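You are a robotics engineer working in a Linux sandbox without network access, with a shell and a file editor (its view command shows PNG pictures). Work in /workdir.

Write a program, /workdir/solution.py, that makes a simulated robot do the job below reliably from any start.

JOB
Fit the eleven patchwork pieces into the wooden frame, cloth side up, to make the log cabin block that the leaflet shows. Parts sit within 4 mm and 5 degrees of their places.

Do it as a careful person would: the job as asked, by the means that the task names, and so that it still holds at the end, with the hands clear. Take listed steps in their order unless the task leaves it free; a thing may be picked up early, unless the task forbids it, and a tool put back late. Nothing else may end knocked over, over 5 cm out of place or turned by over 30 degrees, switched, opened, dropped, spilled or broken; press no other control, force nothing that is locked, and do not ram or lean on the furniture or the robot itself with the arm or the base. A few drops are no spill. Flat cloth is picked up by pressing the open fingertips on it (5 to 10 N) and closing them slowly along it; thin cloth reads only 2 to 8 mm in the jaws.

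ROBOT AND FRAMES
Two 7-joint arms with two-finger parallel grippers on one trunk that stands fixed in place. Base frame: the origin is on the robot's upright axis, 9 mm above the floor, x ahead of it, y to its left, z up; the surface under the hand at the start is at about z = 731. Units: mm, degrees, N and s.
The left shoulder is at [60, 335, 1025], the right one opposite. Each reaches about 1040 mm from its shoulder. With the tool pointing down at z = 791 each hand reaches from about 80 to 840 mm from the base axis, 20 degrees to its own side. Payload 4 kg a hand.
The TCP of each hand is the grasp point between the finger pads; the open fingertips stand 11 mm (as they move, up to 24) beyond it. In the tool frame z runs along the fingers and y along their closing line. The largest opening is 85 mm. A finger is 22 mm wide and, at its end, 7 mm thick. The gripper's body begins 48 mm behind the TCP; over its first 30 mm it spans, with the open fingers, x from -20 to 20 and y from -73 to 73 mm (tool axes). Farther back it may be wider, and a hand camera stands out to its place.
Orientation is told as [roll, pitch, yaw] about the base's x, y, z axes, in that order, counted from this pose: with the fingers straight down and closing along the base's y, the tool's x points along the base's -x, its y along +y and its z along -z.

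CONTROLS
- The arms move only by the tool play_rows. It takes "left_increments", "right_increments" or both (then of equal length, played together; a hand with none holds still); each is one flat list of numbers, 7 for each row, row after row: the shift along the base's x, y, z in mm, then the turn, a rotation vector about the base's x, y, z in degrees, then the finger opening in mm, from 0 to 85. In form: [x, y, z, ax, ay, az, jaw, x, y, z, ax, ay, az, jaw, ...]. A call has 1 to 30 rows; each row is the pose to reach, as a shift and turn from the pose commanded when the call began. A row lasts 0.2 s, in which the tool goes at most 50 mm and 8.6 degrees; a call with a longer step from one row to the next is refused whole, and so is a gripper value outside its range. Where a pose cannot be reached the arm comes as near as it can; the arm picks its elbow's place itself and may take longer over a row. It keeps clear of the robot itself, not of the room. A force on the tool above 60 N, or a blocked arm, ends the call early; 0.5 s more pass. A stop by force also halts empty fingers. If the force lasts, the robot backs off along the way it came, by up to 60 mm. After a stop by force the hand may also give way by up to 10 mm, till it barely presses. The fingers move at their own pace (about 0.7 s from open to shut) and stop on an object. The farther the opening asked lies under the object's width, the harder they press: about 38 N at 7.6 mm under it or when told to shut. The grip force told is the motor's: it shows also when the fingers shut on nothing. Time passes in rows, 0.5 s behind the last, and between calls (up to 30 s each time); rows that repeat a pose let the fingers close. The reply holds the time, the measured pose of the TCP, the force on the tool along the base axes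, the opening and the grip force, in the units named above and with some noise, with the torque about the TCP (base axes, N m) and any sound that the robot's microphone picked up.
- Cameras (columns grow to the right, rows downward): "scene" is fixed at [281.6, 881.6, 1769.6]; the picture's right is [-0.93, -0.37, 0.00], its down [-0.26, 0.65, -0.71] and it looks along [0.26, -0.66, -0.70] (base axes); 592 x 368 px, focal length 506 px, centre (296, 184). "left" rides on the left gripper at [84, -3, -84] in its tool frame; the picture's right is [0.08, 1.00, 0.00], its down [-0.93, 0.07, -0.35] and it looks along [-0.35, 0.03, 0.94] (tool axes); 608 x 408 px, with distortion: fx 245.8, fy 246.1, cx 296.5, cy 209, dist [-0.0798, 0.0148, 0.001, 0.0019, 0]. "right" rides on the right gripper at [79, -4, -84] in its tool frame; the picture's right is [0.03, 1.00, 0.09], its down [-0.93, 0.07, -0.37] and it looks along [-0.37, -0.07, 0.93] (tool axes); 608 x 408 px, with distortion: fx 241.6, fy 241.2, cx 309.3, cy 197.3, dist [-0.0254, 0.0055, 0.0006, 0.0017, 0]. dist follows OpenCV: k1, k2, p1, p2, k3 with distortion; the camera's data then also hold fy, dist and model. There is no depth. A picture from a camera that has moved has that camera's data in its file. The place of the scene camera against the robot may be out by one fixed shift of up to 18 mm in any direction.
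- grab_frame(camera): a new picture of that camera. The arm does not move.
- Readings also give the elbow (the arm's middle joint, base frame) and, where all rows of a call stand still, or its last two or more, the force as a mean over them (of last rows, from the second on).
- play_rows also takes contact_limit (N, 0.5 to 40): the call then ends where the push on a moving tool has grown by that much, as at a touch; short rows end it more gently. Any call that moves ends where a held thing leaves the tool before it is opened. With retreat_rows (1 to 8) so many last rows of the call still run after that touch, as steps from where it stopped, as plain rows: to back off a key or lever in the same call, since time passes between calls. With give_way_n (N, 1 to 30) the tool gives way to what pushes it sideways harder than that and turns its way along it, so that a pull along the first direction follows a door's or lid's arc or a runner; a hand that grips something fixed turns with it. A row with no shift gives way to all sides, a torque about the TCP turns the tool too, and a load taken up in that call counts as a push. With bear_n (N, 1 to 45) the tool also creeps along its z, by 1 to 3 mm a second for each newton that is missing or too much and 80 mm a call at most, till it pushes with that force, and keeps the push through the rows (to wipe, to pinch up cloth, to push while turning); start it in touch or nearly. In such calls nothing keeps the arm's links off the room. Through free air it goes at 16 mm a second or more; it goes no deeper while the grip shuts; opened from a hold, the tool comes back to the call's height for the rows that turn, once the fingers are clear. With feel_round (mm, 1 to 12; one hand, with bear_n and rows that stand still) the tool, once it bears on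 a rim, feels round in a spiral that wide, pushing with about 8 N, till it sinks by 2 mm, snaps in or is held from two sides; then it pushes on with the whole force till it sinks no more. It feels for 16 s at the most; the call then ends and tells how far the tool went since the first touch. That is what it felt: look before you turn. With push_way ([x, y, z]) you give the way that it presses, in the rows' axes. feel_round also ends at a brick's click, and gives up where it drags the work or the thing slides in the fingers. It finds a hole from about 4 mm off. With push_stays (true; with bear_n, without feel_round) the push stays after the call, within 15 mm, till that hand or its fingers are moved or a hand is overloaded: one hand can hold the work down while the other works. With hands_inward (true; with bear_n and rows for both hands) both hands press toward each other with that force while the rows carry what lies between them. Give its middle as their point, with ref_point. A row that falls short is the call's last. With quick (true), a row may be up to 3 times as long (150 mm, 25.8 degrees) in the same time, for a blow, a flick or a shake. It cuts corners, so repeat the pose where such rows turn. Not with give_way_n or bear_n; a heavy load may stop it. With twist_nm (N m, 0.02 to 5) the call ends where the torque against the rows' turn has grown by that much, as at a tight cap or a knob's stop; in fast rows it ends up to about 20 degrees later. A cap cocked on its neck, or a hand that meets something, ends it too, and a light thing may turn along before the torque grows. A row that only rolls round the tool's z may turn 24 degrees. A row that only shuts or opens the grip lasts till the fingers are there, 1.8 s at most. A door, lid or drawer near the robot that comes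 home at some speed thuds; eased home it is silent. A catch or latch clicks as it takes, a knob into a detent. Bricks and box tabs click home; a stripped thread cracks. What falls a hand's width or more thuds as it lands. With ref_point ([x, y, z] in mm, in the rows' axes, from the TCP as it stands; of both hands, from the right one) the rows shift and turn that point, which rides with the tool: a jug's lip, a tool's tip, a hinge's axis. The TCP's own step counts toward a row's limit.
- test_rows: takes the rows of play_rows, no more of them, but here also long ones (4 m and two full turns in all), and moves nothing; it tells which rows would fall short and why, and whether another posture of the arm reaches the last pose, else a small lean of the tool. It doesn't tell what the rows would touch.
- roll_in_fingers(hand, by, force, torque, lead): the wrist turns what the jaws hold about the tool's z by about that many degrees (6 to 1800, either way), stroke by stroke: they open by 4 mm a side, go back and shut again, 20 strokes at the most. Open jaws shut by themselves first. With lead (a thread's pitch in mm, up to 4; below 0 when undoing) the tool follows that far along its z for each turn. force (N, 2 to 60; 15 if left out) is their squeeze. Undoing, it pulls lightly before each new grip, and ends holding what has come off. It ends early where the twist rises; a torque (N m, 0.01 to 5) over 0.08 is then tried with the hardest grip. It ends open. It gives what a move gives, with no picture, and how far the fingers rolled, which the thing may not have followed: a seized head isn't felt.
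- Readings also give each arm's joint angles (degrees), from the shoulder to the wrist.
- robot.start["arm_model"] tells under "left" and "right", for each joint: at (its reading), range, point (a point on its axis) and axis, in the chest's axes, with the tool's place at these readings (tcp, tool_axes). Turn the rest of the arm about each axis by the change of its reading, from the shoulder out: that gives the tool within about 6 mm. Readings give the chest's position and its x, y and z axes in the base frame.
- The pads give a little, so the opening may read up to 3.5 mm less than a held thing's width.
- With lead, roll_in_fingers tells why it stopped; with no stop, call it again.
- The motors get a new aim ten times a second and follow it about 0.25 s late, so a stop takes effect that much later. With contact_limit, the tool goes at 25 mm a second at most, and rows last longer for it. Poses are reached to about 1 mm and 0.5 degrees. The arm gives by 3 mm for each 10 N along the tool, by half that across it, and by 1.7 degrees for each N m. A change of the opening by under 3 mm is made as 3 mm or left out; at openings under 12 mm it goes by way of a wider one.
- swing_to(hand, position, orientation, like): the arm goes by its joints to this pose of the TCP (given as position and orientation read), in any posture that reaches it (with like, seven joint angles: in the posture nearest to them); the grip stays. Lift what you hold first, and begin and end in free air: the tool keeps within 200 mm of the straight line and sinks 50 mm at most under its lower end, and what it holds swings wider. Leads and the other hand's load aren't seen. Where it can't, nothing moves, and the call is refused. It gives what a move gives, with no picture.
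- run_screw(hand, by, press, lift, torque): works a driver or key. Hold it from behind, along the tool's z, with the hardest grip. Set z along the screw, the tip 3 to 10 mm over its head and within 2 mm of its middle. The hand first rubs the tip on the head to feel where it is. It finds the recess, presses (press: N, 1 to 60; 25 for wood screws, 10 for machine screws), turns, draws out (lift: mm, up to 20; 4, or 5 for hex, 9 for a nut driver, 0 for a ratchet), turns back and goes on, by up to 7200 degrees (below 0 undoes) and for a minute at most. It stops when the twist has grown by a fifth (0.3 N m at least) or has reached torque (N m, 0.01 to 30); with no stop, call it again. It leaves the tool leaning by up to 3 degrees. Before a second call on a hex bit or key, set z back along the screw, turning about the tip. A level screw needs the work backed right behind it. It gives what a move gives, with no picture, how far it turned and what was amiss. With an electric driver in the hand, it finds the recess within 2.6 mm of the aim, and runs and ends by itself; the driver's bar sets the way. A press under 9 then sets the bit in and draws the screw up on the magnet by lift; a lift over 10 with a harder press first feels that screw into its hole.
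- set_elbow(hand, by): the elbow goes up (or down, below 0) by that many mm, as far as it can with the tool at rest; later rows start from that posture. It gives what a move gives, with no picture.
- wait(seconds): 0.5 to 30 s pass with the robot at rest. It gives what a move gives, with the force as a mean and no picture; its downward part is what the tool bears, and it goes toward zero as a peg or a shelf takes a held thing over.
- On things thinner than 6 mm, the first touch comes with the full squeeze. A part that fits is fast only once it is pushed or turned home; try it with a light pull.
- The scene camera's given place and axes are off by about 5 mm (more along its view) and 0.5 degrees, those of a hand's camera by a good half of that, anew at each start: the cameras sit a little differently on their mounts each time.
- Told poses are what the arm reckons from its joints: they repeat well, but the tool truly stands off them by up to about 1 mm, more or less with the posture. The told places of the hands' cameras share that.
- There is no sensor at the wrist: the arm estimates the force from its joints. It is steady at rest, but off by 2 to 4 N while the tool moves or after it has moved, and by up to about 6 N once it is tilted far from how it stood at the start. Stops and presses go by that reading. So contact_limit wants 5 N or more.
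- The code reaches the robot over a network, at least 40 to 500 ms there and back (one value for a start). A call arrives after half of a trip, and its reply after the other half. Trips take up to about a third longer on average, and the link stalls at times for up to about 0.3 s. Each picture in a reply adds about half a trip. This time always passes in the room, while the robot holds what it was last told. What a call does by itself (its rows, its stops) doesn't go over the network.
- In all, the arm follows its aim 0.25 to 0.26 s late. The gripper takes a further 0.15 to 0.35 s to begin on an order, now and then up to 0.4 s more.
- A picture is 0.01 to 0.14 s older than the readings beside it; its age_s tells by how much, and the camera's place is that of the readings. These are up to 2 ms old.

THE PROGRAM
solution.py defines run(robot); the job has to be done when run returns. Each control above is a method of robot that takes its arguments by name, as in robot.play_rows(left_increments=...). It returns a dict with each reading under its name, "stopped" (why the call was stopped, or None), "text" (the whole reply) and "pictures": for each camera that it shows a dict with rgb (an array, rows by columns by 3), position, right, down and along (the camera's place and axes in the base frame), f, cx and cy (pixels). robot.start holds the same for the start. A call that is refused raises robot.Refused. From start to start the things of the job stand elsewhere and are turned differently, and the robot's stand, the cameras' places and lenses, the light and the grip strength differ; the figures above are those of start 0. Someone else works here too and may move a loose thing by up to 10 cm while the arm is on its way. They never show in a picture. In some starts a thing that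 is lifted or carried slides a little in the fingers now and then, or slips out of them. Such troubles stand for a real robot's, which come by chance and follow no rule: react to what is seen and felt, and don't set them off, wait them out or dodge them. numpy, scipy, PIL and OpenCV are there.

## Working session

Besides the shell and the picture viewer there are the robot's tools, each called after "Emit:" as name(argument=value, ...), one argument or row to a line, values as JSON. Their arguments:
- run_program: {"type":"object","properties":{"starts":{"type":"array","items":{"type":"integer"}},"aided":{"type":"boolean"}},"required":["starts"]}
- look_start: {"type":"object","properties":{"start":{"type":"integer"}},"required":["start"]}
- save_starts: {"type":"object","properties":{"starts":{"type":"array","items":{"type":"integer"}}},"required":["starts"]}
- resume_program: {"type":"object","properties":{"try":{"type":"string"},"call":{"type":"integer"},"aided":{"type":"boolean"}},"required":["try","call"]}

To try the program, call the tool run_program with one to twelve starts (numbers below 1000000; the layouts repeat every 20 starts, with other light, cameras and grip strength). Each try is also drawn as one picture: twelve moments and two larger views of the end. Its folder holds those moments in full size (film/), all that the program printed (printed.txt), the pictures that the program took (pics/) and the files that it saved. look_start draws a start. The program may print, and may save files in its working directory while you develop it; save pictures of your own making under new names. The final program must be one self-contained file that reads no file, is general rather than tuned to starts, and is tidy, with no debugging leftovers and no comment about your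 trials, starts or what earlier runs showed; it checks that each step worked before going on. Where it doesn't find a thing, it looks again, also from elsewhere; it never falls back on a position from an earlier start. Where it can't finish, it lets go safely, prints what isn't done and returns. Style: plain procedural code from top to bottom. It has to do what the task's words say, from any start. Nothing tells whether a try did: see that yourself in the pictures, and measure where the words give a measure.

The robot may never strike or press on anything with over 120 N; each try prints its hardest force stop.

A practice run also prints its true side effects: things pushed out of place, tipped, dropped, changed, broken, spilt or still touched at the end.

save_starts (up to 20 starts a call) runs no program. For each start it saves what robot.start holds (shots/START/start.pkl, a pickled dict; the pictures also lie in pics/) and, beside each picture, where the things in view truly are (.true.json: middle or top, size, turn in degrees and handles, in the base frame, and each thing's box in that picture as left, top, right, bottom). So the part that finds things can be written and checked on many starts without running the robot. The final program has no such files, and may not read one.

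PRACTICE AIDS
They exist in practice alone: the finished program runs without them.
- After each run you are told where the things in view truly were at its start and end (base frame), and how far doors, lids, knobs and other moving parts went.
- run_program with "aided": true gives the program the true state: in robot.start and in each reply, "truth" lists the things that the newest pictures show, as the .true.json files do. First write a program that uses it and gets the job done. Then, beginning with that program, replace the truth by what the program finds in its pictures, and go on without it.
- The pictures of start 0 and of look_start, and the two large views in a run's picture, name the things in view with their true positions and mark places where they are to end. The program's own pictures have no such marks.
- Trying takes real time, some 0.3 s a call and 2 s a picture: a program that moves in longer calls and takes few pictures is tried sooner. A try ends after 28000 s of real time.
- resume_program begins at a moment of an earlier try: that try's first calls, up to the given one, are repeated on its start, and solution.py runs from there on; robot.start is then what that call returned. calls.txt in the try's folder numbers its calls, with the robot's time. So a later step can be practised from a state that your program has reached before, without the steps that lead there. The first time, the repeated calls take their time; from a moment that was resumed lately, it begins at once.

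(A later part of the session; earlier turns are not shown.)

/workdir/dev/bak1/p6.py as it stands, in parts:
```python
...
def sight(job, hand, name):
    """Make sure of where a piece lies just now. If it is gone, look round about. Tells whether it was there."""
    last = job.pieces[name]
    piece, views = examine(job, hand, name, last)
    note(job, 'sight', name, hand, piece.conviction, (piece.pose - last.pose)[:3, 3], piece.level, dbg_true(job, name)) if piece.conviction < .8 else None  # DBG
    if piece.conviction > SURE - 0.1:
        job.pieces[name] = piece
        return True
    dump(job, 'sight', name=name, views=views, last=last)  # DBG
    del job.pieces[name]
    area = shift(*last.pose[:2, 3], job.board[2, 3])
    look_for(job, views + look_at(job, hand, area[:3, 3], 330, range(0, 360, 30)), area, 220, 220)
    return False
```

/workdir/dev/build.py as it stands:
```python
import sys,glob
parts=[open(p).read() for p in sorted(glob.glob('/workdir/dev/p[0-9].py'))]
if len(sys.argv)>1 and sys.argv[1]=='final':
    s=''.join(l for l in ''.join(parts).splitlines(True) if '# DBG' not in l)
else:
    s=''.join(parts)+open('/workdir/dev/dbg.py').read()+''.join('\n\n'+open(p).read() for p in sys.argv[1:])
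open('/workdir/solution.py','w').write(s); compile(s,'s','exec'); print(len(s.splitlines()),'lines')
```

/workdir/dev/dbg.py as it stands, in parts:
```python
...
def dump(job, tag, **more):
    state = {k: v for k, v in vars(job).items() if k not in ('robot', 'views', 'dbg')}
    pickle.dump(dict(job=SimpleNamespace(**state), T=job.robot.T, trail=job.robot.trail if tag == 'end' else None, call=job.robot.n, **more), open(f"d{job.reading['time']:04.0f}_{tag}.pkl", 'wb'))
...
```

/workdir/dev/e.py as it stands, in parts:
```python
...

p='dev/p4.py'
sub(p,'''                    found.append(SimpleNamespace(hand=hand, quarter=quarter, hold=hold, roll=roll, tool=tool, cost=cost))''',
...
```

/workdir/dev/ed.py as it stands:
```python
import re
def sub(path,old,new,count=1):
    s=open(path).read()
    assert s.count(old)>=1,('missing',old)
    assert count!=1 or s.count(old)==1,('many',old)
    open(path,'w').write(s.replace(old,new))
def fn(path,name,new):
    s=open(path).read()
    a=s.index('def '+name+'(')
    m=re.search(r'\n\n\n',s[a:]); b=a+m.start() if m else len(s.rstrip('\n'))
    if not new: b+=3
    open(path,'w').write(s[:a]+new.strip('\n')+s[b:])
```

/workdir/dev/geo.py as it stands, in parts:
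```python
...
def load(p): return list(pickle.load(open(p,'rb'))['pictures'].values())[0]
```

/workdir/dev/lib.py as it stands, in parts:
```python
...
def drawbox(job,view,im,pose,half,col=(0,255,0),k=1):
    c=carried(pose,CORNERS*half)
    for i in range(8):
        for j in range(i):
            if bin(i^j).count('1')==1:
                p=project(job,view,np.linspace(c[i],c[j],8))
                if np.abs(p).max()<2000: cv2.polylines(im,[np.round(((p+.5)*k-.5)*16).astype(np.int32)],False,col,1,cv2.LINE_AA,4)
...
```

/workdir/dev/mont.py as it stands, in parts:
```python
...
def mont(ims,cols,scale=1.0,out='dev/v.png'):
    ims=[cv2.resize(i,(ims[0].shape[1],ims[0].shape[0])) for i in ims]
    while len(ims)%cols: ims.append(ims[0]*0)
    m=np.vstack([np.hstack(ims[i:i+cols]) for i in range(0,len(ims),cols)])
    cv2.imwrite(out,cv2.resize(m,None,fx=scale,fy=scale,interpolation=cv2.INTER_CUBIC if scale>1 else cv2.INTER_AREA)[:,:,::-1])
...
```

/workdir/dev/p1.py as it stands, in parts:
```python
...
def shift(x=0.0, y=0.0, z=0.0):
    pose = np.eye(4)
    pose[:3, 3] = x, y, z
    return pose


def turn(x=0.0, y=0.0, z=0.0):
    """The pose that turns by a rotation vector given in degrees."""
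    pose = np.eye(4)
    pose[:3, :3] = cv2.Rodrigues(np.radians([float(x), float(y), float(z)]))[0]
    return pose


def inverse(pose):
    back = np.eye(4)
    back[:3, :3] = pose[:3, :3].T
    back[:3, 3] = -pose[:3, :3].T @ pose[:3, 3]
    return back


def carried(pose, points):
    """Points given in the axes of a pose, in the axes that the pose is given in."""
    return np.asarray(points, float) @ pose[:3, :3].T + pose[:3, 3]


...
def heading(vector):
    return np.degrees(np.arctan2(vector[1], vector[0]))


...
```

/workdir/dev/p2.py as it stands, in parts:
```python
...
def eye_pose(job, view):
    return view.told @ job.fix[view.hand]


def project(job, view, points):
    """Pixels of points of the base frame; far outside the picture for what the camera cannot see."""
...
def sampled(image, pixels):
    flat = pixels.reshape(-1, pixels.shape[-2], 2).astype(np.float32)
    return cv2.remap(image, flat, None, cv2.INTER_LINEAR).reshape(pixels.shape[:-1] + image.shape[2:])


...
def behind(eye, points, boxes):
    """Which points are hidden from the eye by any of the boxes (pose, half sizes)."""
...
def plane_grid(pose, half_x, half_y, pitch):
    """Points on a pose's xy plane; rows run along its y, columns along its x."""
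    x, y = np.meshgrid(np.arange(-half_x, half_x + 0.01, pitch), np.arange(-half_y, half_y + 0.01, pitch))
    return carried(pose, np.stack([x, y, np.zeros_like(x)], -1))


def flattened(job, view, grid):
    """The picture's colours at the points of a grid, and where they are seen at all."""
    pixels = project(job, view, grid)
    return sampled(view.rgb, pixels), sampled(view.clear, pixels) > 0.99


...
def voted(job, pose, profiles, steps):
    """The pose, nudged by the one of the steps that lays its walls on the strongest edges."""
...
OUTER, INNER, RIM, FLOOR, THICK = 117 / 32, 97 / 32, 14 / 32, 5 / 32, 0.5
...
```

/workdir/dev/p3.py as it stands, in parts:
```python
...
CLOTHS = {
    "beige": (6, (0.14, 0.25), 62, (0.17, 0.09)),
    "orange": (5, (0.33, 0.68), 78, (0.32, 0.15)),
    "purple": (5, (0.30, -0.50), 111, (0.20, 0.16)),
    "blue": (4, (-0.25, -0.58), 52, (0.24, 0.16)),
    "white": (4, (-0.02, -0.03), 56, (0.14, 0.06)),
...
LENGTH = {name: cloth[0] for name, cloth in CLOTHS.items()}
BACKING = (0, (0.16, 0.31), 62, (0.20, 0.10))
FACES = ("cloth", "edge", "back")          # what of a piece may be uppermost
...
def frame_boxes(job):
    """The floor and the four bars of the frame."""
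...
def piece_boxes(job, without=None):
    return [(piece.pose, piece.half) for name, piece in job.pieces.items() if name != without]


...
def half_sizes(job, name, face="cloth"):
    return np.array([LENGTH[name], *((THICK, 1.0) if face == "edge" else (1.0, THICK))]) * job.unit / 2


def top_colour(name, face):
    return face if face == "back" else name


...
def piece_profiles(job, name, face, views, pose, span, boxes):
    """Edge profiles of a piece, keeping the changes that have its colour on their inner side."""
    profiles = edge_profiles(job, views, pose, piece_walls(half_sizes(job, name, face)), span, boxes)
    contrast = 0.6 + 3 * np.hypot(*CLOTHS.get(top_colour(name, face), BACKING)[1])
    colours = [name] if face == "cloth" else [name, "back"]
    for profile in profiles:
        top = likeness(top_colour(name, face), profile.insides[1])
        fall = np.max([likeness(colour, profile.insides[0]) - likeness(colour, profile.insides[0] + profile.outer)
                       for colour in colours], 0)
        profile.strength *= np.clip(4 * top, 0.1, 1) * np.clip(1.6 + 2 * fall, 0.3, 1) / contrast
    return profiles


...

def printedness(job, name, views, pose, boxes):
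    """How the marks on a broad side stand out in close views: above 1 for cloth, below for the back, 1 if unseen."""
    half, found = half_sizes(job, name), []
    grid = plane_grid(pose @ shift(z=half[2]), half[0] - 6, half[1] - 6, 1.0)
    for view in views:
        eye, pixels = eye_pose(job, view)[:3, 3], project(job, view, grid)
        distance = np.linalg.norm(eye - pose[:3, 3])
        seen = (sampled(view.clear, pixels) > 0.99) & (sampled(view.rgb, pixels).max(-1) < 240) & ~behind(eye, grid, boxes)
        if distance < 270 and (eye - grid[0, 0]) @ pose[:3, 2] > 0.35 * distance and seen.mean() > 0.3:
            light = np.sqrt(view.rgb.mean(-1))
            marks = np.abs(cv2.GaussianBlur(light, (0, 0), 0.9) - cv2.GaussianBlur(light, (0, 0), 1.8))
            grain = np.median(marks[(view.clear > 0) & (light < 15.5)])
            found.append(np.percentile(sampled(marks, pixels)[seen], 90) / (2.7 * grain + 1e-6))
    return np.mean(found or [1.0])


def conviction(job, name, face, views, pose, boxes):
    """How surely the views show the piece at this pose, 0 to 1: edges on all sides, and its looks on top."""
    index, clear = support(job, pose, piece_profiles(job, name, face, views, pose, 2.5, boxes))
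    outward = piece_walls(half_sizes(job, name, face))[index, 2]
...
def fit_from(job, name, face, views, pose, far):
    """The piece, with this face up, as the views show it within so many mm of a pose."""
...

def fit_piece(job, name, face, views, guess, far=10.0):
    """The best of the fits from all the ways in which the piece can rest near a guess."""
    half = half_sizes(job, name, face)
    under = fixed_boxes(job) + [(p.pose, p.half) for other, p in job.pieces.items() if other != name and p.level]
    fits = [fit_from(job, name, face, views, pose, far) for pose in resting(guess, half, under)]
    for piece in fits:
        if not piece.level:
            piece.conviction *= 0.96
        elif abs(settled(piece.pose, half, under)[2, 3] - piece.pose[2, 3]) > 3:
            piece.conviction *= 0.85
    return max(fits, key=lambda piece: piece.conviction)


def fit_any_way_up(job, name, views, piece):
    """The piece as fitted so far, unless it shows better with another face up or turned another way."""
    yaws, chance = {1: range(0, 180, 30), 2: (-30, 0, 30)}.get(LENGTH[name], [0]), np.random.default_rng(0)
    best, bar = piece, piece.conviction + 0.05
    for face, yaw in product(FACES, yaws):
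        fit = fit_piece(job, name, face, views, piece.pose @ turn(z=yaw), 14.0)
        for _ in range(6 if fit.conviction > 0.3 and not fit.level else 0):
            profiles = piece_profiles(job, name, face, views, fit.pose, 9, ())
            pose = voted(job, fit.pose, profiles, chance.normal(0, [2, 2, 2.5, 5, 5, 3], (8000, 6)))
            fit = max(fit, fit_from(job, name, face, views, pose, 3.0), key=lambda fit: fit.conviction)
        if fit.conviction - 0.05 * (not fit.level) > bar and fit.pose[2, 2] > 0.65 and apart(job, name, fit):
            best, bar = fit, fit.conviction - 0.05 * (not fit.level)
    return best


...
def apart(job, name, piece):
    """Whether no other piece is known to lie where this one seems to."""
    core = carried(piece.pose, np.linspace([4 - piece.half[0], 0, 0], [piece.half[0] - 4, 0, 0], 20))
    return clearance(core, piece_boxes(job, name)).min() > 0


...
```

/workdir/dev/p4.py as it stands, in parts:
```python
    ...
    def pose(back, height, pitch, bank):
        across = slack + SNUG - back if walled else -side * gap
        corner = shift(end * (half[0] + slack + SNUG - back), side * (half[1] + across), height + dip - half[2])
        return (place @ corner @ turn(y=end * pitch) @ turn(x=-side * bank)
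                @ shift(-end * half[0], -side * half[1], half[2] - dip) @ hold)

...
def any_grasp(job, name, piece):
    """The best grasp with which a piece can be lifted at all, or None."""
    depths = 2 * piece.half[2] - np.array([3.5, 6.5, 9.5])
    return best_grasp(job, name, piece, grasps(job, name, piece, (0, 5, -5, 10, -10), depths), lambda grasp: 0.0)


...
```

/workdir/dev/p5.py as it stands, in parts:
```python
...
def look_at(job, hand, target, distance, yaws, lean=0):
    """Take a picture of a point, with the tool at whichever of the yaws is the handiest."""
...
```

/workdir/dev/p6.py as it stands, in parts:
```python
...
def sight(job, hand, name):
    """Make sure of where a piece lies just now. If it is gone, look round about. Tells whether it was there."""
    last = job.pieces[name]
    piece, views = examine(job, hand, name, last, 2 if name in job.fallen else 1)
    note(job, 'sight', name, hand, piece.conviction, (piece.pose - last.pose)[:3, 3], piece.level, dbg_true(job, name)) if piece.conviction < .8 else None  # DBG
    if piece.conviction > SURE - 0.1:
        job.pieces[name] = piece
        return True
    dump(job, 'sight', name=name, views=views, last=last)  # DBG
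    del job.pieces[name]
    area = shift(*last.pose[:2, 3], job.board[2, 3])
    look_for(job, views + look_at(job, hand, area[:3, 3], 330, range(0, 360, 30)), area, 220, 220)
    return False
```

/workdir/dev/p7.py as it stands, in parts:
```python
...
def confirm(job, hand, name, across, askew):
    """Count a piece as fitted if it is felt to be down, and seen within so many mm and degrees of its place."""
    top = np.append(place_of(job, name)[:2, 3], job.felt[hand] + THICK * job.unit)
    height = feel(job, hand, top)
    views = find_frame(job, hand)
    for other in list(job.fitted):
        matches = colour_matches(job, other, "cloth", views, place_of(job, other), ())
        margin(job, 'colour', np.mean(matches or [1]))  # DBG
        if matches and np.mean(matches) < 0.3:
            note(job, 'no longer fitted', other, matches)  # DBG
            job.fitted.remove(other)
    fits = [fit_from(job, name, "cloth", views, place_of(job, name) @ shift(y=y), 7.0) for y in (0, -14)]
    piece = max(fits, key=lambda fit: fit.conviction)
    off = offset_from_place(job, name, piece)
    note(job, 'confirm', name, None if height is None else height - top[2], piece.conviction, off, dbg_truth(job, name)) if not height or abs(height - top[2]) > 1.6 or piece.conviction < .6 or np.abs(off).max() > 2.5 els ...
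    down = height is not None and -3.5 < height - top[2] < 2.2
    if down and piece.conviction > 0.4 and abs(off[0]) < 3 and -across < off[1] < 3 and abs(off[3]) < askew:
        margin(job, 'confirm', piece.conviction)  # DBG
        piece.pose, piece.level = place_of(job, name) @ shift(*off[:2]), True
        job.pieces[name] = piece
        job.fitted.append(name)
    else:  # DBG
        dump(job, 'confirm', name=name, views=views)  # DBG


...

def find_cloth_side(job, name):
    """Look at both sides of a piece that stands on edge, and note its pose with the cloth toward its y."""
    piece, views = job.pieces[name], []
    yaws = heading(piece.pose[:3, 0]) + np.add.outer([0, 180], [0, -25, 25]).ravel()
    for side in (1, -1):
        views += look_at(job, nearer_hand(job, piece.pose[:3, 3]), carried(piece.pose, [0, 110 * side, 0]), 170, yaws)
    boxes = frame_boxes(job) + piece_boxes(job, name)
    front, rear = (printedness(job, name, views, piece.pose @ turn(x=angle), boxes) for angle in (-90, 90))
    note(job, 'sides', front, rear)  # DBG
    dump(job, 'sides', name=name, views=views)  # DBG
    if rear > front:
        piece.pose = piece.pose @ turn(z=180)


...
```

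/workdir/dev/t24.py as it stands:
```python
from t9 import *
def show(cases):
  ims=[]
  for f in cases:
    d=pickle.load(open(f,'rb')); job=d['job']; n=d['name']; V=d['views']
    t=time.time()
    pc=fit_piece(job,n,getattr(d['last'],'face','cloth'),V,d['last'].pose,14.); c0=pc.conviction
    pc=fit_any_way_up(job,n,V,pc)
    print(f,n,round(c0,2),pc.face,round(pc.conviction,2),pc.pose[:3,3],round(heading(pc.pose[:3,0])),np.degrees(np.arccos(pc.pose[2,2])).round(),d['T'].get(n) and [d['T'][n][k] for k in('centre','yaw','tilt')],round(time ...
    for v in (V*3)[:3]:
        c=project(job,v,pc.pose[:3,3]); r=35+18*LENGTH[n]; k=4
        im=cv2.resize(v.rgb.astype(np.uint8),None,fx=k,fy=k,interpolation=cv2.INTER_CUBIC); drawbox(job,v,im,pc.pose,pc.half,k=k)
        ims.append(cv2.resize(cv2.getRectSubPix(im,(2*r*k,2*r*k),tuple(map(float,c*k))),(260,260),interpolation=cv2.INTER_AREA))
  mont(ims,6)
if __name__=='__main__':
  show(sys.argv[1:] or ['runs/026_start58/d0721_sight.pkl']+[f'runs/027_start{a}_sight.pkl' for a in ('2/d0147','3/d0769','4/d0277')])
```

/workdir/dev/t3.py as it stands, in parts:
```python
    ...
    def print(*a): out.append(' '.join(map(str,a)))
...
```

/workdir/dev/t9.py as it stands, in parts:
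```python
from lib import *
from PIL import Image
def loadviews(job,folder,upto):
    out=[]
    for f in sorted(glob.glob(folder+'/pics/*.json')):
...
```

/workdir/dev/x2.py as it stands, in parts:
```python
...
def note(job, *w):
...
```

Emit:
run_program(
  starts=[4,3],
  aided=true,
)

```text
start 4: the program ran to its end; ended at 1126 s after 581 calls; force stops 0; side effects: none; picture: runs/028_start4/film.png
truly, at the start (base frame, mm): red patchwork square middle [545.0, 295.0, 748.0], turned 126.0 degrees; cream patchwork square middle [556.0, -39.0, 746.0], turned -120.0 degrees; yellow patchwork strip middle [730.0, 429.0, 748.0], turned -63.0 degrees; green patchwork strip middle [862.0, -37.0, 748.0], turned 147.0 degrees; teal patchwork strip middle [826.0, -92.0, 748.0], turned -6.0 degrees; pink patchwork strip middle [754.0, 289.0, 748.0], turned 38.0 degrees; white patchwork strip middle [632.0, -169.0, 748.0], turned 87.0 degrees; blue patchwork strip middle [711.0, 349.0, 748.0], turned -175.0 degrees; purple patchwork strip middle [764.0, -149.0, 748.0], turned -4.0 degrees; orange patchwork strip middle [731.0, 504.0, 747.0], turned -2.0 degrees; beige patchwork strip middle [779.0, -268.0, 747.0], turned -153.0 degrees; wooden block frame middle [710.0, 113.0, 747.0], turned -82.0 degrees; red-edged project board middle [710.0, 113.0, 736.0], turned -82.0 degrees
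truly, at the end (base frame, mm): red patchwork square middle [545.0, 295.0, 748.0], turned 126.0 degrees; cream patchwork square middle [716.0, 100.0, 761.0], turned -173.0 degrees; yellow patchwork strip middle [691.0, 112.0, 753.0], turned -83.0 degrees; green patchwork strip middle [702.0, 159.0, 753.0], turned 7.0 degrees; teal patchwork strip middle [752.0, 133.0, 753.0], turned 97.0 degrees; pink patchwork strip middle [727.0, 69.0, 753.0], turned 7.0 degrees; white patchwork strip middle [661.0, 108.0, 753.0], turned 97.0 degrees; blue patchwork strip middle [699.0, 190.0, 753.0], turned -173.0 degrees; purple patchwork strip middle [782.0, 138.0, 753.0], turned 97.0 degrees; orange patchwork strip middle [731.0, 39.0, 753.0], turned 7.0 degrees; beige patchwork strip middle [632.0, 104.0, 753.0], turned -83.0 degrees; wooden block frame middle [708.0, 114.0, 747.0], turned -83.0 degrees; red-edged project board middle [710.0, 113.0, 736.0], turned -82.0 degrees; log cabin leaflet middle [981.0, 208.0, 864.0], turned -82.0 degrees
[278] sides 10.47 8.52
[278] turn beige edge False left ('true', [653.0, 107.0, 758.0], -84.0, 3)
[284] stopped going down beige [ 0.4 -0.4  5.6]
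TILT cream [716.0, 100.0, 761.0] 90 edge
[1126] sides 1.0 5.3
[1126] turn cream edge True None ('true', [716.0, 100.0, 761.0], -173.0, 90)
Trouble the cream piece cannot be reached
{'beige': 1, 'orange': 1, 'purple': 1, 'blue': 1, 'white': 1, 'pink': 1, 'teal': 1, 'green': 1, 'yellow': 1, 'cream': 1}

start 3: the program ran to its end; ended at 1057 s after 397 calls; force stops 0; side effects: none; picture: runs/028_start3/film.png
truly, at the start (base frame, mm): red patchwork square middle [520.0, 150.0, 763.0], turned 178.0 degrees; cream patchwork square middle [504.0, -145.0, 763.0], turned -108.0 degrees; yellow patchwork strip middle [792.0, 335.0, 760.0], turned 108.0 degrees; green patchwork strip middle [678.0, -166.0, 763.0], turned -137.0 degrees; teal patchwork strip middle [765.0, 172.0, 763.0], turned 102.0 degrees; pink patchwork strip middle [777.0, -294.0, 763.0], turned 8.0 degrees; white patchwork strip middle [622.0, 244.0, 763.0], turned 45.0 degrees; blue patchwork strip middle [548.0, -238.0, 763.0], turned -173.0 degrees; purple patchwork strip middle [600.0, 359.0, 763.0], turned 5.0 degrees; orange patchwork strip middle [658.0, -273.0, 763.0], turned 14.0 degrees; beige patchwork strip middle [643.0, -340.0, 763.0], turned -176.0 degrees; wooden block frame middle [625.0, 3.0, 762.0], turned -89.0 degrees; red-edged project board middle [625.0, 3.0, 750.0], turned -89.0 degrees
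truly, at the end (base frame, mm): red patchwork square middle [520.0, 150.0, 763.0], turned 178.0 degrees; cream patchwork square middle [500.0, -154.0, 763.0], turned -127.0 degrees; yellow patchwork strip middle [792.0, 335.0, 760.0], turned 108.0 degrees; green patchwork strip middle [678.0, -166.0, 763.0], turned -137.0 degrees; teal patchwork strip middle [765.0, 172.0, 763.0], turned 102.0 degrees; pink patchwork strip middle [777.0, -294.0, 763.0], turned 8.0 degrees; white patchwork strip middle [622.0, 244.0, 763.0], turned 45.0 degrees; blue patchwork strip middle [585.0, -140.0, 772.0], turned -178.0 degrees; purple patchwork strip middle [705.0, 21.0, 768.0], turned -89.0 degrees; orange patchwork strip middle [644.0, -78.0, 768.0], turned 2.0 degrees; beige patchwork strip middle [545.0, 1.0, 768.0], turned -88.0 degrees; pattern binder middle [859.0, -506.0, 910.0], turned -88.0 degrees; orange thread reel middle [395.0, 725.0, 764.0], turned -89.0 degrees; case middle [603.0, 753.0, 773.0], turned -89.0 degrees; tomato pincushion middle [911.0, 440.0, 766.0]
TILT blue [584.0, -132.0, 771.0] 90 edge
[477] sides 7.51 0.79
[477] turn blue edge True None ('true', [584.0, -132.0, 771.0], -178.0, 90)
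TILT blue [585.0, -140.0, 772.0] 118 False
Trouble the blue piece was not found
{'beige': 1, 'orange': 1, 'purple': 1, 'blue': 1}
```

```bash
cd /workdir; export OMP_NUM_THREADS=1; python3 - <<'E'
import sys; sys.path.insert(0,'dev')
from ed import *
sub('dev/p4.py',"depths = 2 * piece.half[2] - np.array([3.5, 6.5, 9.5])","depths = THICK * job.unit - np.array([3.5, 6.5, 9.5])")
E
ls runs/028*/*.pkl; cat > dev/a.py <<'E'
from t24 import *
fs=[]
for f in sorted(glob.glob('runs/028*/*sides.pkl')):
    d=pickle.load(open(f,'rb')); job=d['job']; n=d['name']; pc=job.pieces[n]
    g=any_grasp(job,n,pc); print(f,d['call'],pc.conviction,pc.pose[:3,3],pc.pose[2,:3],g and (g.hand,g.cost,g.opening))
    d['last']=pc; fs.append('/tmp/'+f.replace('/','_')); pickle.dump(d,open(fs[-1],'wb'))
show(fs+sorted(glob.glob('runs/028_start3/*sight.pkl'))[-1:])
E
python3 dev/a.py
```

```text
runs/028_start3/d0477_sides.pkl
runs/028_start3/d0508_sight.pkl
runs/028_start3/d1057_end.pkl
runs/028_start4/d0158_sight.pkl
runs/028_start4/d0278_sides.pkl
runs/028_start4/d0505_sight.pkl
runs/028_start4/d1126_end.pkl
runs/028_start4/d1126_sides.pkl
runs/028_start3/d0477_sides.pkl 230 0.6620740796263018 [ 582.85 -131.42  770.03] [0. 0. 1.] ('right', np.float64(0.0), np.float64(36.006731462286126))
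runs/028_start4/d0278_sides.pkl 129 0.8579832191765228 [659.66  98.53 766.26] [0.06 0.08 0.99] ('left', np.float64(0.11017992276072902), np.float64(35.09428758942817))
runs/028_start4/d1126_sides.pkl 581 0.8646916181842462 [715.19  99.6  760.2 ] [-0. -0.  1.] ('left', np.float64(0.011222511869234833), np.float64(35.09428758942817))
/tmp/runs_028_start3_d0477_sides.pkl blue 0.4 edge 0.4 [ 583.63 -131.05  770.03] -179 0.0 [[584.0, -132.0, 771.0], -178.0, 90] 0
/tmp/runs_028_start4_d0278_sides.pkl beige 0.35 cloth 0.87 [652.23 106.24 755.66] 96 4.0 [[653.0, 107.0, 758.0], -84.0, 3] 1
/tmp/runs_028_start4_d1126_sides.pkl cream 0.67 edge 0.67 [715.26  99.7  760.2 ] -83 0.0 [[716.0, 100.0, 761.0], -173.0, 90] 3
runs/028_start3/d0508_sight.pkl blue 0.33 edge 0.33 [ 583.38 -144.68  770.03] -178 0.0 [[585.0, -140.0, 772.0], -178.0, 118] 0
```

View /workdir/dev/v.png

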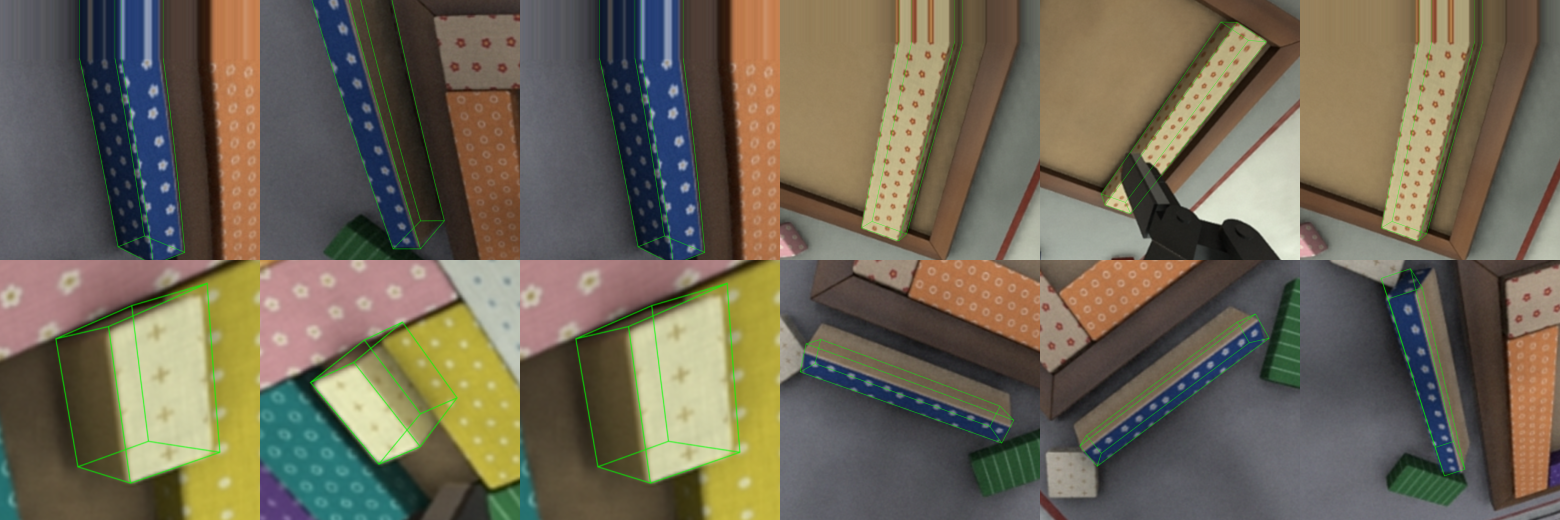

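```bash
cd /workdir; export OMP_NUM_THREADS=1; cat > dev/e.py <<'E'
from ed import *
p='dev/p3.py'
fn(p,'fit_any_way_up','''
def surest(pieces):
    return max(pieces, key=lambda piece: piece.conviction)


def fit_any_way_up(job, name, views, piece):
    """The piece as fitted so far, unless it shows better with another face up, turned or leaning another way."""
    yaws, chance = {1: range(0, 180, 30), 2: (-30, 0, 30)}.get(LENGTH[name], [0]), np.random.default_rng(0)
    fits = [piece]
    for face, yaw in product(FACES, yaws):
        fit = fit_piece(job, name, face, views, piece.pose @ turn(z=yaw), 14.0)
        rolled = [fit_from(job, name, face, views, shift(z=4) @ fit.pose @ turn(x=roll), 10.0) for roll in (-25, 25)]
        leaning = surest(rolled if fit.level else rolled + [fit])
        for _ in range(6 if leaning.conviction > 0.3 else 0):
            profiles = piece_profiles(job, name, face, views, leaning.pose, 9, ())
            pose = voted(job, leaning.pose, profiles, chance.normal(0, [2, 2, 2.5, 5, 5, 3], (8000, 6)))
            leaning = surest([leaning, fit_from(job, name, face, views, pose, 3.0)])
        fits += [fit for fit in (fit, leaning) if fit.pose[2, 2] > 0.65 and apart(job, name, fit)]
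    return max(fits, key=lambda fit: fit.conviction + 0.1 * fit.level + 0.06 * (fit.face == "cloth") + 0.04 * (fit is piece))
''')
sub(p,'    return max(fits, key=lambda piece: piece.conviction)','    return surest(fits)')
# move surest above fit_piece
s=open(p).read(); t='''def surest(pieces):
    return max(pieces, key=lambda piece: piece.conviction)


'''
s=s.replace(t,'').replace('def fit_piece(',t+'def fit_piece('); open(p,'w').write(s)
sub('dev/p7.py','piece = max(fits, key=lambda fit: fit.conviction)','piece = surest(fits)')
p='dev/p6.py'
fn(p,'examine','''
def examine_fallen(job, hand, name, piece):
    """Look from above and both sides at a piece that may lie any way up. One on edge gets its cloth side as its y."""
    views, found = [], piece
    for side in (0, 1, -1):
        yaws = heading(found.pose[:3, 0]) + (0 if side else 90) + np.add.outer([0, 180], [0, -25, 25]).ravel()
        target = carried(shift(*found.pose[:3, 3]) @ turn(z=heading(found.pose[:3, 0])), [0, 110 * side, 0])
        views += look_at(job, hand, target, 170 + 8 * LENGTH[name], yaws)
        found = fit_any_way_up(job, name, views, fit_piece(job, name, found.face, views, found.pose, 14.0))
        if found.conviction < 0.3:
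            break
    if found.face == "edge":
        boxes = frame_boxes(job) + piece_boxes(job, name)
        front, rear = (printedness(job, name, views, found.pose @ turn(x=angle), boxes) for angle in (-90, 90))
        note(job, 'sides', front, rear, found.conviction) if found.conviction > .6 else None  # DBG
        found.pose = found.pose @ turn(z=180 * (rear > front))
    return found, views


def examine(job, hand, name, piece, looks=1):
    """Look closely at where a piece should be, from more sides if one leaves doubt. Gives what is found there."""
    if name in job.fallen:
        return examine_fallen(job, hand, name, piece)
    views, found = [], piece
    for count, angle in enumerate((90, 35, 145)):
        yaws = heading(piece.pose[:3, 0]) + angle + np.add.outer([0, 180], [0, -20, 20]).ravel()
        views += look_at(job, hand, piece.pose[:3, 3], 200, yaws, 12 * count)
        found = fit_piece(job, name, "cloth", views, piece.pose, 14.0)
        sure = found.conviction > 0.8
        if len(views) >= (looks if sure and found.level else 2) and (sure or found.conviction < 0.3):
            break
    return found, views
''')
sub(p,'examine(job, hand, name, last, 2 if name in job.fallen else 1)\n',"examine(job, hand, name, last)\n    dump(job, 'fallen', name=name, views=views, last=last, piece=piece) if name in job.fallen and (piece.face != 'cloth' or not piece.level) else None  # DBG\n")
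p='dev/p7.py'
fn(p,'find_cloth_side','')
sub(p,'        find_cloth_side(job, name)\n','')
E
python3 dev/e.py; python3 dev/t24.py runs/028_start3/d0508_sight.pkl runs/026_start58/d0721_sight.pkl runs/027_start3/d0769_sight.pkl runs/028_start4/d0158_sight.pkl runs/028_start4/d0505_sight.pkl; python3 dev/build.py dev/x2.py
```

```text
runs/028_start3/d0508_sight.pkl blue 0.33 edge 0.33 [ 583.38 -144.68  770.03] -178 0.0 [[585.0, -140.0, 772.0], -178.0, 118] 1
runs/026_start58/d0721_sight.pkl red 0.21 edge 0.73 [696.58   6.07 769.6 ] -173 34.0 None 6
runs/027_start3/d0769_sight.pkl cream 0.16 edge 0.73 [644.23   6.32 791.31] -94 33.0 [[645.0, 11.0, 775.0], -92.0, 143] 5
runs/028_start4/d0158_sight.pkl beige 0.07 cloth 0.07 [592.42 -55.38 756.36] 98 17.0 [[562.0, -145.0, 739.0], -82.0, 0] 1
runs/028_start4/d0505_sight.pkl purple 0.02 cloth 0.17 [767.97 -43.31 747.94] 44 0.0 [[748.0, -63.0, 748.0], 44.0, 0] 1
2152 lines
```

Emit:
run_program(
  starts=[4,3],
  aided=true,
)

```text
start 4: the program ran to its end; ended at 1333 s after 659 calls; force stops 0; side effects: none; picture: runs/029_start4/film.png
truly, at the start (base frame, mm): red patchwork square middle [545.0, 295.0, 748.0], turned 126.0 degrees; cream patchwork square middle [556.0, -39.0, 746.0], turned -120.0 degrees; yellow patchwork strip middle [730.0, 429.0, 748.0], turned -63.0 degrees; green patchwork strip middle [862.0, -37.0, 748.0], turned 147.0 degrees; teal patchwork strip middle [826.0, -92.0, 748.0], turned -6.0 degrees; pink patchwork strip middle [754.0, 289.0, 748.0], turned 38.0 degrees; white patchwork strip middle [632.0, -169.0, 748.0], turned 87.0 degrees; blue patchwork strip middle [711.0, 349.0, 748.0], turned -175.0 degrees; purple patchwork strip middle [764.0, -149.0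, 748.0], turned -4.0 degrees; orange patchwork strip middle [731.0, 504.0, 747.0], turned -2.0 degrees; beige patchwork strip middle [779.0, -268.0, 747.0], turned -153.0 degrees; wooden block frame middle [710.0, 113.0, 747.0], turned -82.0 degrees; red-edged project board middle [710.0, 113.0, 736.0], turned -82.0 degrees
truly, at the end (base frame, mm): red patchwork square middle [720.0, 121.0, 753.0], turned 99.0 degrees; cream patchwork square middle [727.0, 90.0, 753.0], turned -172.0 degrees; yellow patchwork strip middle [693.0, 101.0, 753.0], turned -81.0 degrees; green patchwork strip middle [702.0, 149.0, 753.0], turned 8.0 degrees; teal patchwork strip middle [753.0, 125.0, 753.0], turned 98.0 degrees; pink patchwork strip middle [730.0, 59.0, 753.0], turned -172.0 degrees; white patchwork strip middle [663.0, 96.0, 753.0], turned 98.0 degrees; blue patchwork strip middle [698.0, 178.0, 753.0], turned 8.0 degrees; purple patchwork strip middle [782.0, 129.0, 753.0], turned 98.0 degrees; orange patchwork strip middle [735.0, 29.0, 753.0], turned -172.0 degrees; beige patchwork strip middle [633.0, 92.0, 753.0], turned -82.0 degrees
TILT blue [701.0, 230.0, 756.0] 43 cloth
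TILT blue [684.0, 220.0, 756.0] 90 False
[515] sides 20.65 2.82 0.75
TILT blue [684.0, 220.0, 756.0] 90 edge
[515] turn blue edge True left ('true', [684.0, 220.0, 756.0], -171.0, 90)
[1078] confirm green -0.18 0.5 [ 0.9  1.1  0.  -0.3] [-0.4  0.6  0.5  0.  -0.1 -0.6]
[1257] sides 0.98 9.01 0.69
TILT red [628.0, 224.0, 756.0] 90 edge
[1257] turn red edge True left ('true', [628.0, 224.0, 756.0], 108.0, 90)
{'leaflet': 0.85, 'second': 0.42, 'frame': 0.97, 'confirm': 0.5, 'colour': 1.0} 
All eleven pieces are fitted.
drops 10

start 3: the program ran to its end; ended at 870 s after 352 calls; force stops 0; side effects: none; picture: runs/029_start3/film.png
truly, at the start (base frame, mm): red patchwork square middle [520.0, 150.0, 763.0], turned 178.0 degrees; cream patchwork square middle [504.0, -145.0, 763.0], turned -108.0 degrees; yellow patchwork strip middle [792.0, 335.0, 760.0], turned 108.0 degrees; green patchwork strip middle [678.0, -166.0, 763.0], turned -137.0 degrees; teal patchwork strip middle [765.0, 172.0, 763.0], turned 102.0 degrees; pink patchwork strip middle [777.0, -294.0, 763.0], turned 8.0 degrees; white patchwork strip middle [622.0, 244.0, 763.0], turned 45.0 degrees; blue patchwork strip middle [548.0, -238.0, 763.0], turned -173.0 degrees; purple patchwork strip middle [600.0, 359.0, 763.0], turned 5.0 degrees; orange patchwork strip middle [658.0, -273.0, 763.0], turned 14.0 degrees; beige patchwork strip middle [643.0, -340.0, 763.0], turned -176.0 degrees; wooden block frame middle [625.0, 3.0, 762.0], turned -89.0 degrees; red-edged project board middle [625.0, 3.0, 750.0], turned -89.0 degrees
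truly, at the end (base frame, mm): red patchwork square middle [520.0, 150.0, 763.0], turned 178.0 degrees; cream patchwork square middle [502.0, -149.0, 763.0], turned -111.0 degrees; yellow patchwork strip middle [792.0, 335.0, 760.0], turned 108.0 degrees; green patchwork strip middle [678.0, -166.0, 763.0], turned -137.0 degrees; teal patchwork strip middle [765.0, 172.0, 763.0], turned 102.0 degrees; pink patchwork strip middle [777.0, -294.0, 763.0], turned 8.0 degrees; white patchwork strip middle [622.0, 244.0, 763.0], turned 45.0 degrees; blue patchwork strip middle [554.0, -223.0, 763.0], turned -119.0 degrees; purple patchwork strip middle [704.0, 22.0, 768.0], turned 91.0 degrees; orange patchwork strip middle [642.0, -77.0, 768.0], turned 1.0 degrees; beige patchwork strip middle [543.0, 3.0, 768.0], turned -89.0 degrees; orange thread reel middle [395.0, 725.0, 764.0], turned -89.0 degrees; pattern binder middle [859.0, -506.0, 910.0], turned -88.0 degrees; case middle [603.0, 753.0, 773.0], turned -89.0 degrees; tomato pincushion middle [911.0, 440.0, 766.0]
[180] confirm beige 0.19 0.84 [  0.4 -12.8  -0.   -0.3] [ -0.1 -13.3   0.7   0.    1.2  -0. ]
TILT purple [624.0, 320.0, 770.0] 34 False
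TILT purple [624.0, 320.0, 770.0] 34 cloth
[453] sides 1.0 1.95 0.65
TILT blue [577.0, -126.0, 771.0] 90 edge
[453] turn blue edge True right ('true', [577.0, -126.0, 771.0], -180.0, 90)
TILT blue [554.0, -223.0, 763.0] 180 back
Trouble the blue piece lies cloth side down and is too long to be turned in the fingers
TILT blue [554.0, -223.0, 763.0] 180 back
Trouble the blue piece lies cloth side down and is too long to be turned in the fingers
TILT blue [554.0, -223.0, 763.0] 180 back
Trouble the blue piece lies cloth side down and is too long to be turned in the fingers
TILT blue [554.0, -223.0, 763.0] 180 back
Trouble the blue piece lies cloth side down and is too long to be turned in the fingers
TILT blue [554.0, -223.0, 763.0] 180 back
Trouble the blue piece lies cloth side down and is too long to be turned in the fingers
TILT blue [554.0, -223.0, 763.0] 180 back
Trouble the blue piece lies cloth side down and is too long to be turned in the fingers
TILT blue [554.0, -223.0, 763.0] 180 back
Trouble the blue piece lies cloth side down and is too long to be turned in the fingers
TILT blue [554.0, -223.0, 763.0] 180 back
Trouble the blue piece lies cloth side down and is too long to be turned in the fingers
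TILT blue [554.0, -223.0, 763.0] 180 back
Trouble the blue piece lies cloth side down and is too long to be turned in the fingers
TILT blue [554.0, -223.0, 763.0] 180 back
Trouble the blue piece lies cloth side down and is too long to be turned in the fingers
TILT blue [554.0, -223.0, 763.0] 180 back
Trouble the blue piece lies cloth side down and is too long to be turned in the fingers
TILT blue [554.0, -223.0, 763.0] 180 back
Trouble the blue piece lies cloth side down and is too long to be turned in the fingers
TILT blue [554.0, -223.0, 763.0] 180 back
Trouble the blue piece lies cloth side down and is too long to be turned in the fingers
TILT blue [554.0, -223.0, 763.0] 180 back
Trouble the blue piece lies cloth side down and is too long to be turned in the fingers
{'leaflet': 0.9, 'second': 0.44, 'frame': 0.99, 'confirm': 0.71, 'colour': 1.0} [('yellow', 17), ('blue', 180)]
Not fitted: blue, white, pink, teal, green, yellow, cream, red
drops 4
```

```bash
cd /workdir; export OMP_NUM_THREADS=1; cat > dev/t25.py <<'E'
from t9 import *
ims=[]
for f in sorted(sum((glob.glob(f'runs/{a}*/*fallen.pkl') for a in sys.argv[1:]),[])):
    d=pickle.load(open(f,'rb')); job=d['job']; n=d['name']; pc=d['piece']; V=d['views']; t=d['T'][n]
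    if (t['tilt']<25 and pc.face=='cloth') or t['tilt']==180 or len(ims)>=24: continue
    print(f[5:],n,pc.face,round(pc.conviction,2),pc.pose[:3,3]-t['centre'],round(heading(pc.pose[:3,0])),np.degrees(np.arccos(pc.pose[2,2])).round(),t['yaw'],t['tilt'],[(carried(inverse(pc.pose),eye_pose(job,v)[:3,3])).round().tolist() for v in V])
    for v in (V*3)[:3]:
        c=project(job,v,pc.pose[:3,3]); r=35+18*LENGTH[n]; k=4
        im=cv2.resize(v.rgb.astype(np.uint8),None,fx=k,fy=k,interpolation=cv2.INTER_CUBIC); drawbox(job,v,im,pc.pose,pc.half,k=k)
        ims.append(cv2.resize(cv2.getRectSubPix(im,(2*r*k,2*r*k),tuple(map(float,c*k))),(260,260),interpolation=cv2.INTER_AREA))
mont(ims,6)
E
python3 dev/t25.py 029
```

```text
029_start3/d0309_fallen.pkl purple cloth 0.01 [-10.45 -25.79   4.76] 174 10.0 -7.0 34 [[-61.0, -15.0, 188.0]]
029_start3/d0324_fallen.pkl purple cloth 0.94 [-0.87 -1.17 -0.53] 173 36.0 -7.0 34 [[-24.0, 83.0, 177.0], [-42.0, 195.0, 101.0], [-44.0, 16.0, 228.0]]
029_start3/d0453_fallen.pkl blue edge 0.65 [-2.12  0.08 -0.71] 1 0.0 -180.0 90 [[17.0, 52.0, 203.0], [41.0, -84.0, 198.0], [42.0, 130.0, 196.0]]
029_start4/d0462_fallen.pkl blue cloth 0.97 [ 0.52  0.07 -0.51] -172 45.0 -172.0 43 [[-28.0, 174.0, 109.0], [-48.0, 227.0, 50.0], [-51.0, 57.0, 222.0]]
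029_start4/d0515_fallen.pkl blue edge 0.75 [ 0.72  0.74 -0.62] 8 0.0 -171.0 90 [[27.0, -43.0, 197.0], [46.0, 94.0, 197.0], [48.0, -127.0, 198.0]]
029_start4/d1001_fallen.pkl green cloth 0.9 [-1.02  0.55 -0.75] -126 26.0 -126.0 25 [[-76.0, -7.0, 166.0], [-92.0, 84.0, 192.0], [-112.0, -139.0, 107.0]]
029_start4/d1257_fallen.pkl red edge 0.69 [ 0.38 -0.73 -1.72] 20 3.0 108.0 90 [[-11.0, -67.0, 176.0], [-38.0, 89.0, 162.0], [-42.0, -123.0, 170.0]]
```

View /workdir/dev/v.png

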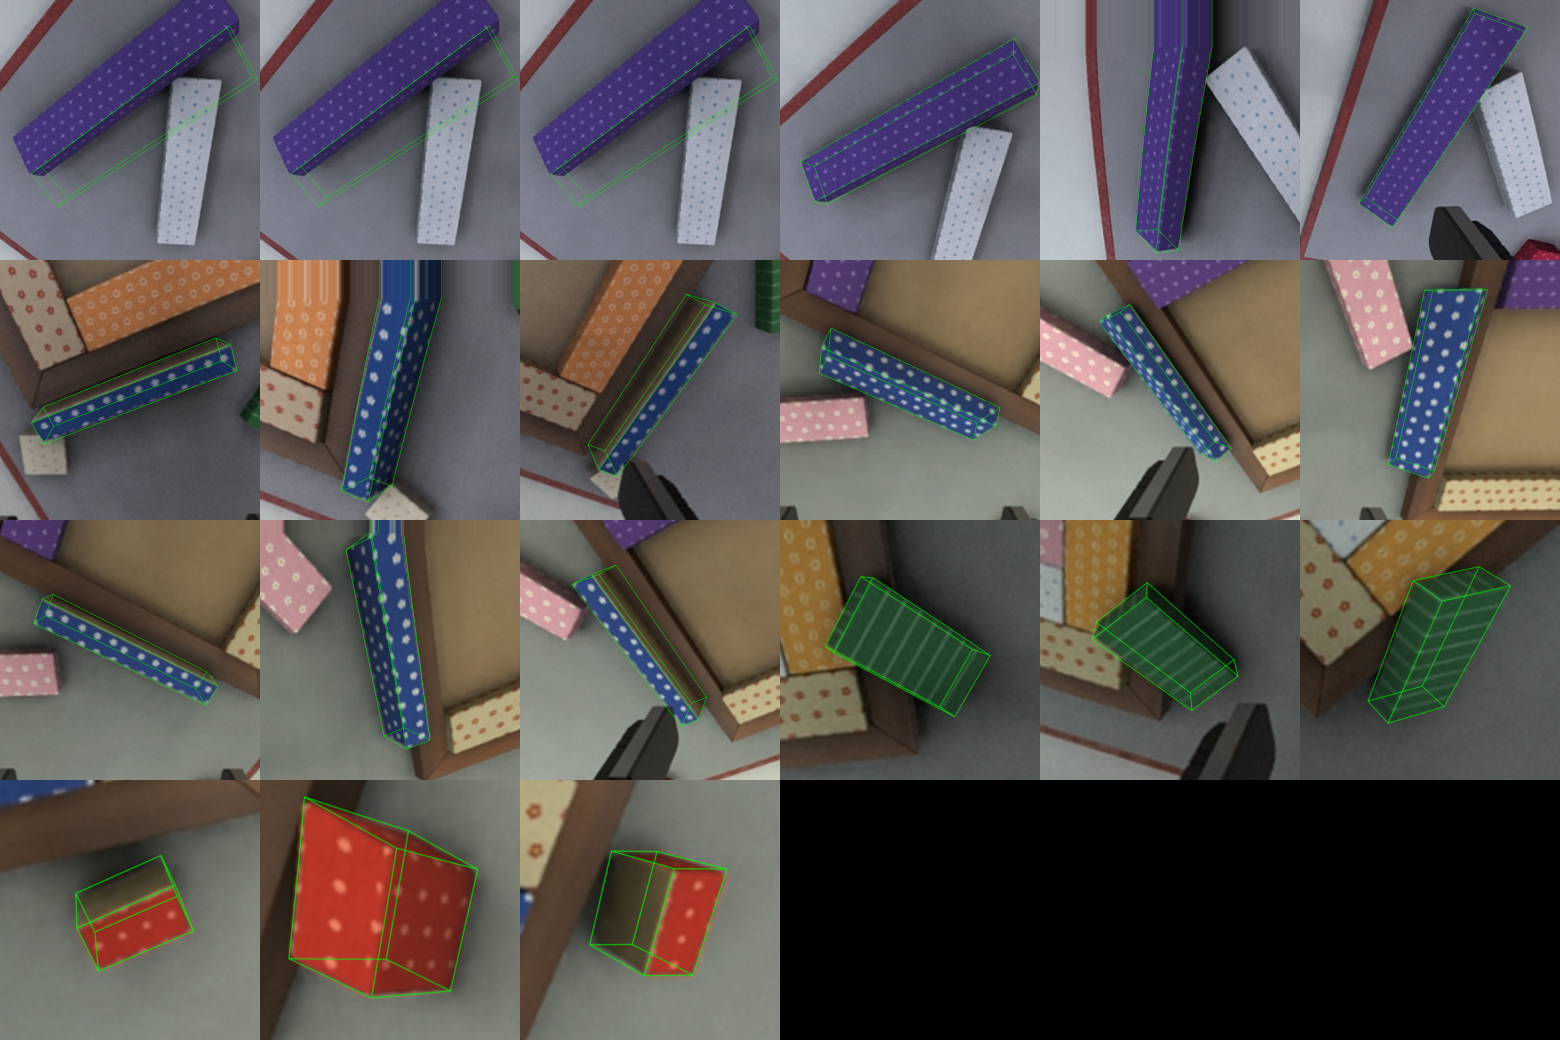

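```bash
cd /workdir; export OMP_NUM_THREADS=1; cat > dev/e.py <<'E'
from ed import *
p='dev/p3.py'
fn(p,'printedness','''
def printedness(job, name, views, pose, boxes):
    """How the marks on a broad side stand out in close views: above 1 for cloth, below for the back, 1 if unseen."""
    half, found = half_sizes(job, name), []
    grid = plane_grid(pose @ shift(z=half[2]), half[0] - 5, half[1] - 5, 1.0)
    for view in views:
        eye, (rgb, seen) = eye_pose(job, view)[:3, 3], flattened(job, view, grid)
        seen &= (rgb.max(-1) < 240) & ~behind(eye, grid, [(other, size + 2) for other, size in boxes])
        distance = np.linalg.norm(eye - pose[:3, 3])
        if distance < 270 and (eye - grid[0, 0]) @ pose[:3, 2] > 0.27 * distance and seen.mean() > 0.25:
            light = np.sqrt(view.rgb.mean(-1))
            marks = cv2.GaussianBlur(light, (0, 0), 0.9) - cv2.GaussianBlur(light, (0, 0), 1.8)
            grain = np.median(np.abs(marks[(view.clear > 0) & (view.rgb.max(-1) < 240)]))
            # Shade is the same all along the piece; the print is not.
            marks = sampled(marks, project(job, view, grid)) * seen
            marks -= marks.sum(1, keepdims=True) / np.maximum(seen.sum(1, keepdims=True), 1)
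            found.append(np.percentile(np.abs(marks[seen]), 90) / (2.5 * grain + 1e-6))
    return np.mean(found or [1.0])
''')
sub(p,'''    contrast = 0.6 + 3 * np.hypot(*CLOTHS.get(top_colour(name, face), BACKING)[1])
    colours = [name] if face == "cloth" else [name, "back"]
''','''    colours = [name] if face == "cloth" else [name, "back"]
    contrast = 0.6 + 3 * min(np.hypot(*CLOTHS.get(colour, BACKING)[1]) for colour in colours)
''')
E
python3 dev/e.py; cat > dev/t26.py <<'E'
from t9 import *
for f in sorted(sum((glob.glob(f'runs/{a}*/*fallen.pkl')+glob.glob(f'runs/{a}*/*sides.pkl') for a in sys.argv[1:]),[])):
    d=pickle.load(open(f,'rb')); job=d['job']; n=d['name']; pc=d.get('piece') or job.pieces[n]; V=d['views']; t=d['T'][n]
    if pc.conviction<.5 or (t['tilt']==180 and int(f.split('/d')[-1][:4])>520): continue
    boxes=frame_boxes(job)+piece_boxes(job,n)
    r=fit_from(job,n,pc.face,V,pc.pose,3.)
    print(f[5:],n,t['tilt'],pc.face,round(pc.conviction,2),round(r.conviction,2),job.why[0],np.array([printedness(job,n,V,pc.pose@turn(x=a),boxes) for a in ((-90,90) if pc.face=='edge' else (0,))]))
d=pickle.load(open('runs/028_start3/d0508_sight.pkl','rb')); job=d['job']; V=d['views']
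for a in (28,-28):
    r=fit_from(job,'blue','edge',V,shift(585,-140,772)@turn(z=2)@turn(x=a),3.); print(r.conviction,job.why,r.pose[:3,3],r.pose[2,:3])
E
python3 dev/t26.py 028 029;python3 dev/t24.py runs/028_start3/d0508_sight.pkl runs/026_start58/d0721_sight.pkl runs/027_start3/d0769_sight.pkl
```

```text
028_start3/d0477_sides.pkl blue 90 edge 0.66 0.47 [0.93 0.91 0.98 0.  ] [6.59 0.78]
028_start4/d0278_sides.pkl beige 3 edge 0.86 0.31 [0.5  0.12 0.84 0.42] [11.12  6.71]
028_start4/d1126_sides.pkl cream 90 edge 0.86 0.67 [0.5 1.  1.  0.5] [0.32 2.45]
029_start3/d0153_fallen.pkl beige 3 cloth 0.69 0.73 [0.91 0.91 0.54 0.95] [4.56]
029_start3/d0324_fallen.pkl purple 34 cloth 0.94 0.94 [0.92 0.99 0.93 0.95] [5.56]
029_start3/d0453_fallen.pkl blue 90 edge 0.65 0.78 [0.9  0.9  0.87 0.67] [1.19 9.43]
029_start3/d0499_fallen.pkl blue 180 back 0.81 0.8 [0.82 0.95 0.92 0.71] [0.61]
029_start3/d0512_fallen.pkl blue 180 back 0.81 0.81 [0.85 0.94 0.92 0.72] [0.6]
029_start4/d0173_fallen.pkl beige 3 cloth 0.82 0.78 [0.98 0.99 0.89 0.61] [8.17]
029_start4/d0462_fallen.pkl blue 43 cloth 0.97 0.97 [0.97 0.98 0.97 0.97] [18.07]
029_start4/d0515_fallen.pkl blue 90 edge 0.75 0.88 [0.96 0.97 0.8  0.93] [16.97  1.48]
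029_start4/d0720_fallen.pkl pink 19 cloth 0.9 0.94 [0.98 0.96 0.9  0.98] [3.26]
029_start4/d1001_fallen.pkl green 25 cloth 0.9 0.93 [0.94 0.96 0.96 0.91] [5.37]
029_start4/d1257_fallen.pkl red 90 edge 0.69 0.79 [0.98 0.65 0.98 0.82] [7.79 1.4 ]
0.4454454558789748 (array([0.84, 0.65, 0.06, 0.98]), array([1., 1., 1., 1., 1., 1., 1., 1., 1., 1., 1., 1.])) [ 583.18 -139.57  770.87] [-0.    0.42  0.91]
0.00041385862070004265 (array([0.  , 0.21, 0.01, 0.42]), array([0.  , 0.  , 0.  , 0.  , 0.  , 0.  , 0.  , 0.01, 0.  , 0.  , 0.  , 0.01], dtype=float32)) [ 589.87 -144.22  772.15] [-0.   -0.47  0.88]
runs/028_start3/d0508_sight.pkl blue 0.34 edge 0.34 [ 583.41 -144.68  770.03] -178 0.0 [[585.0, -140.0, 772.0], -178.0, 118] 1
runs/026_start58/d0721_sight.pkl red 0.21 edge 0.8 [696.94   4.43 769.64] -170 32.0 None 6
runs/027_start3/d0769_sight.pkl cream 0.16 edge 0.73 [644.23   6.32 791.31] -94 33.0 [[645.0, 11.0, 775.0], -92.0, 143] 5
```

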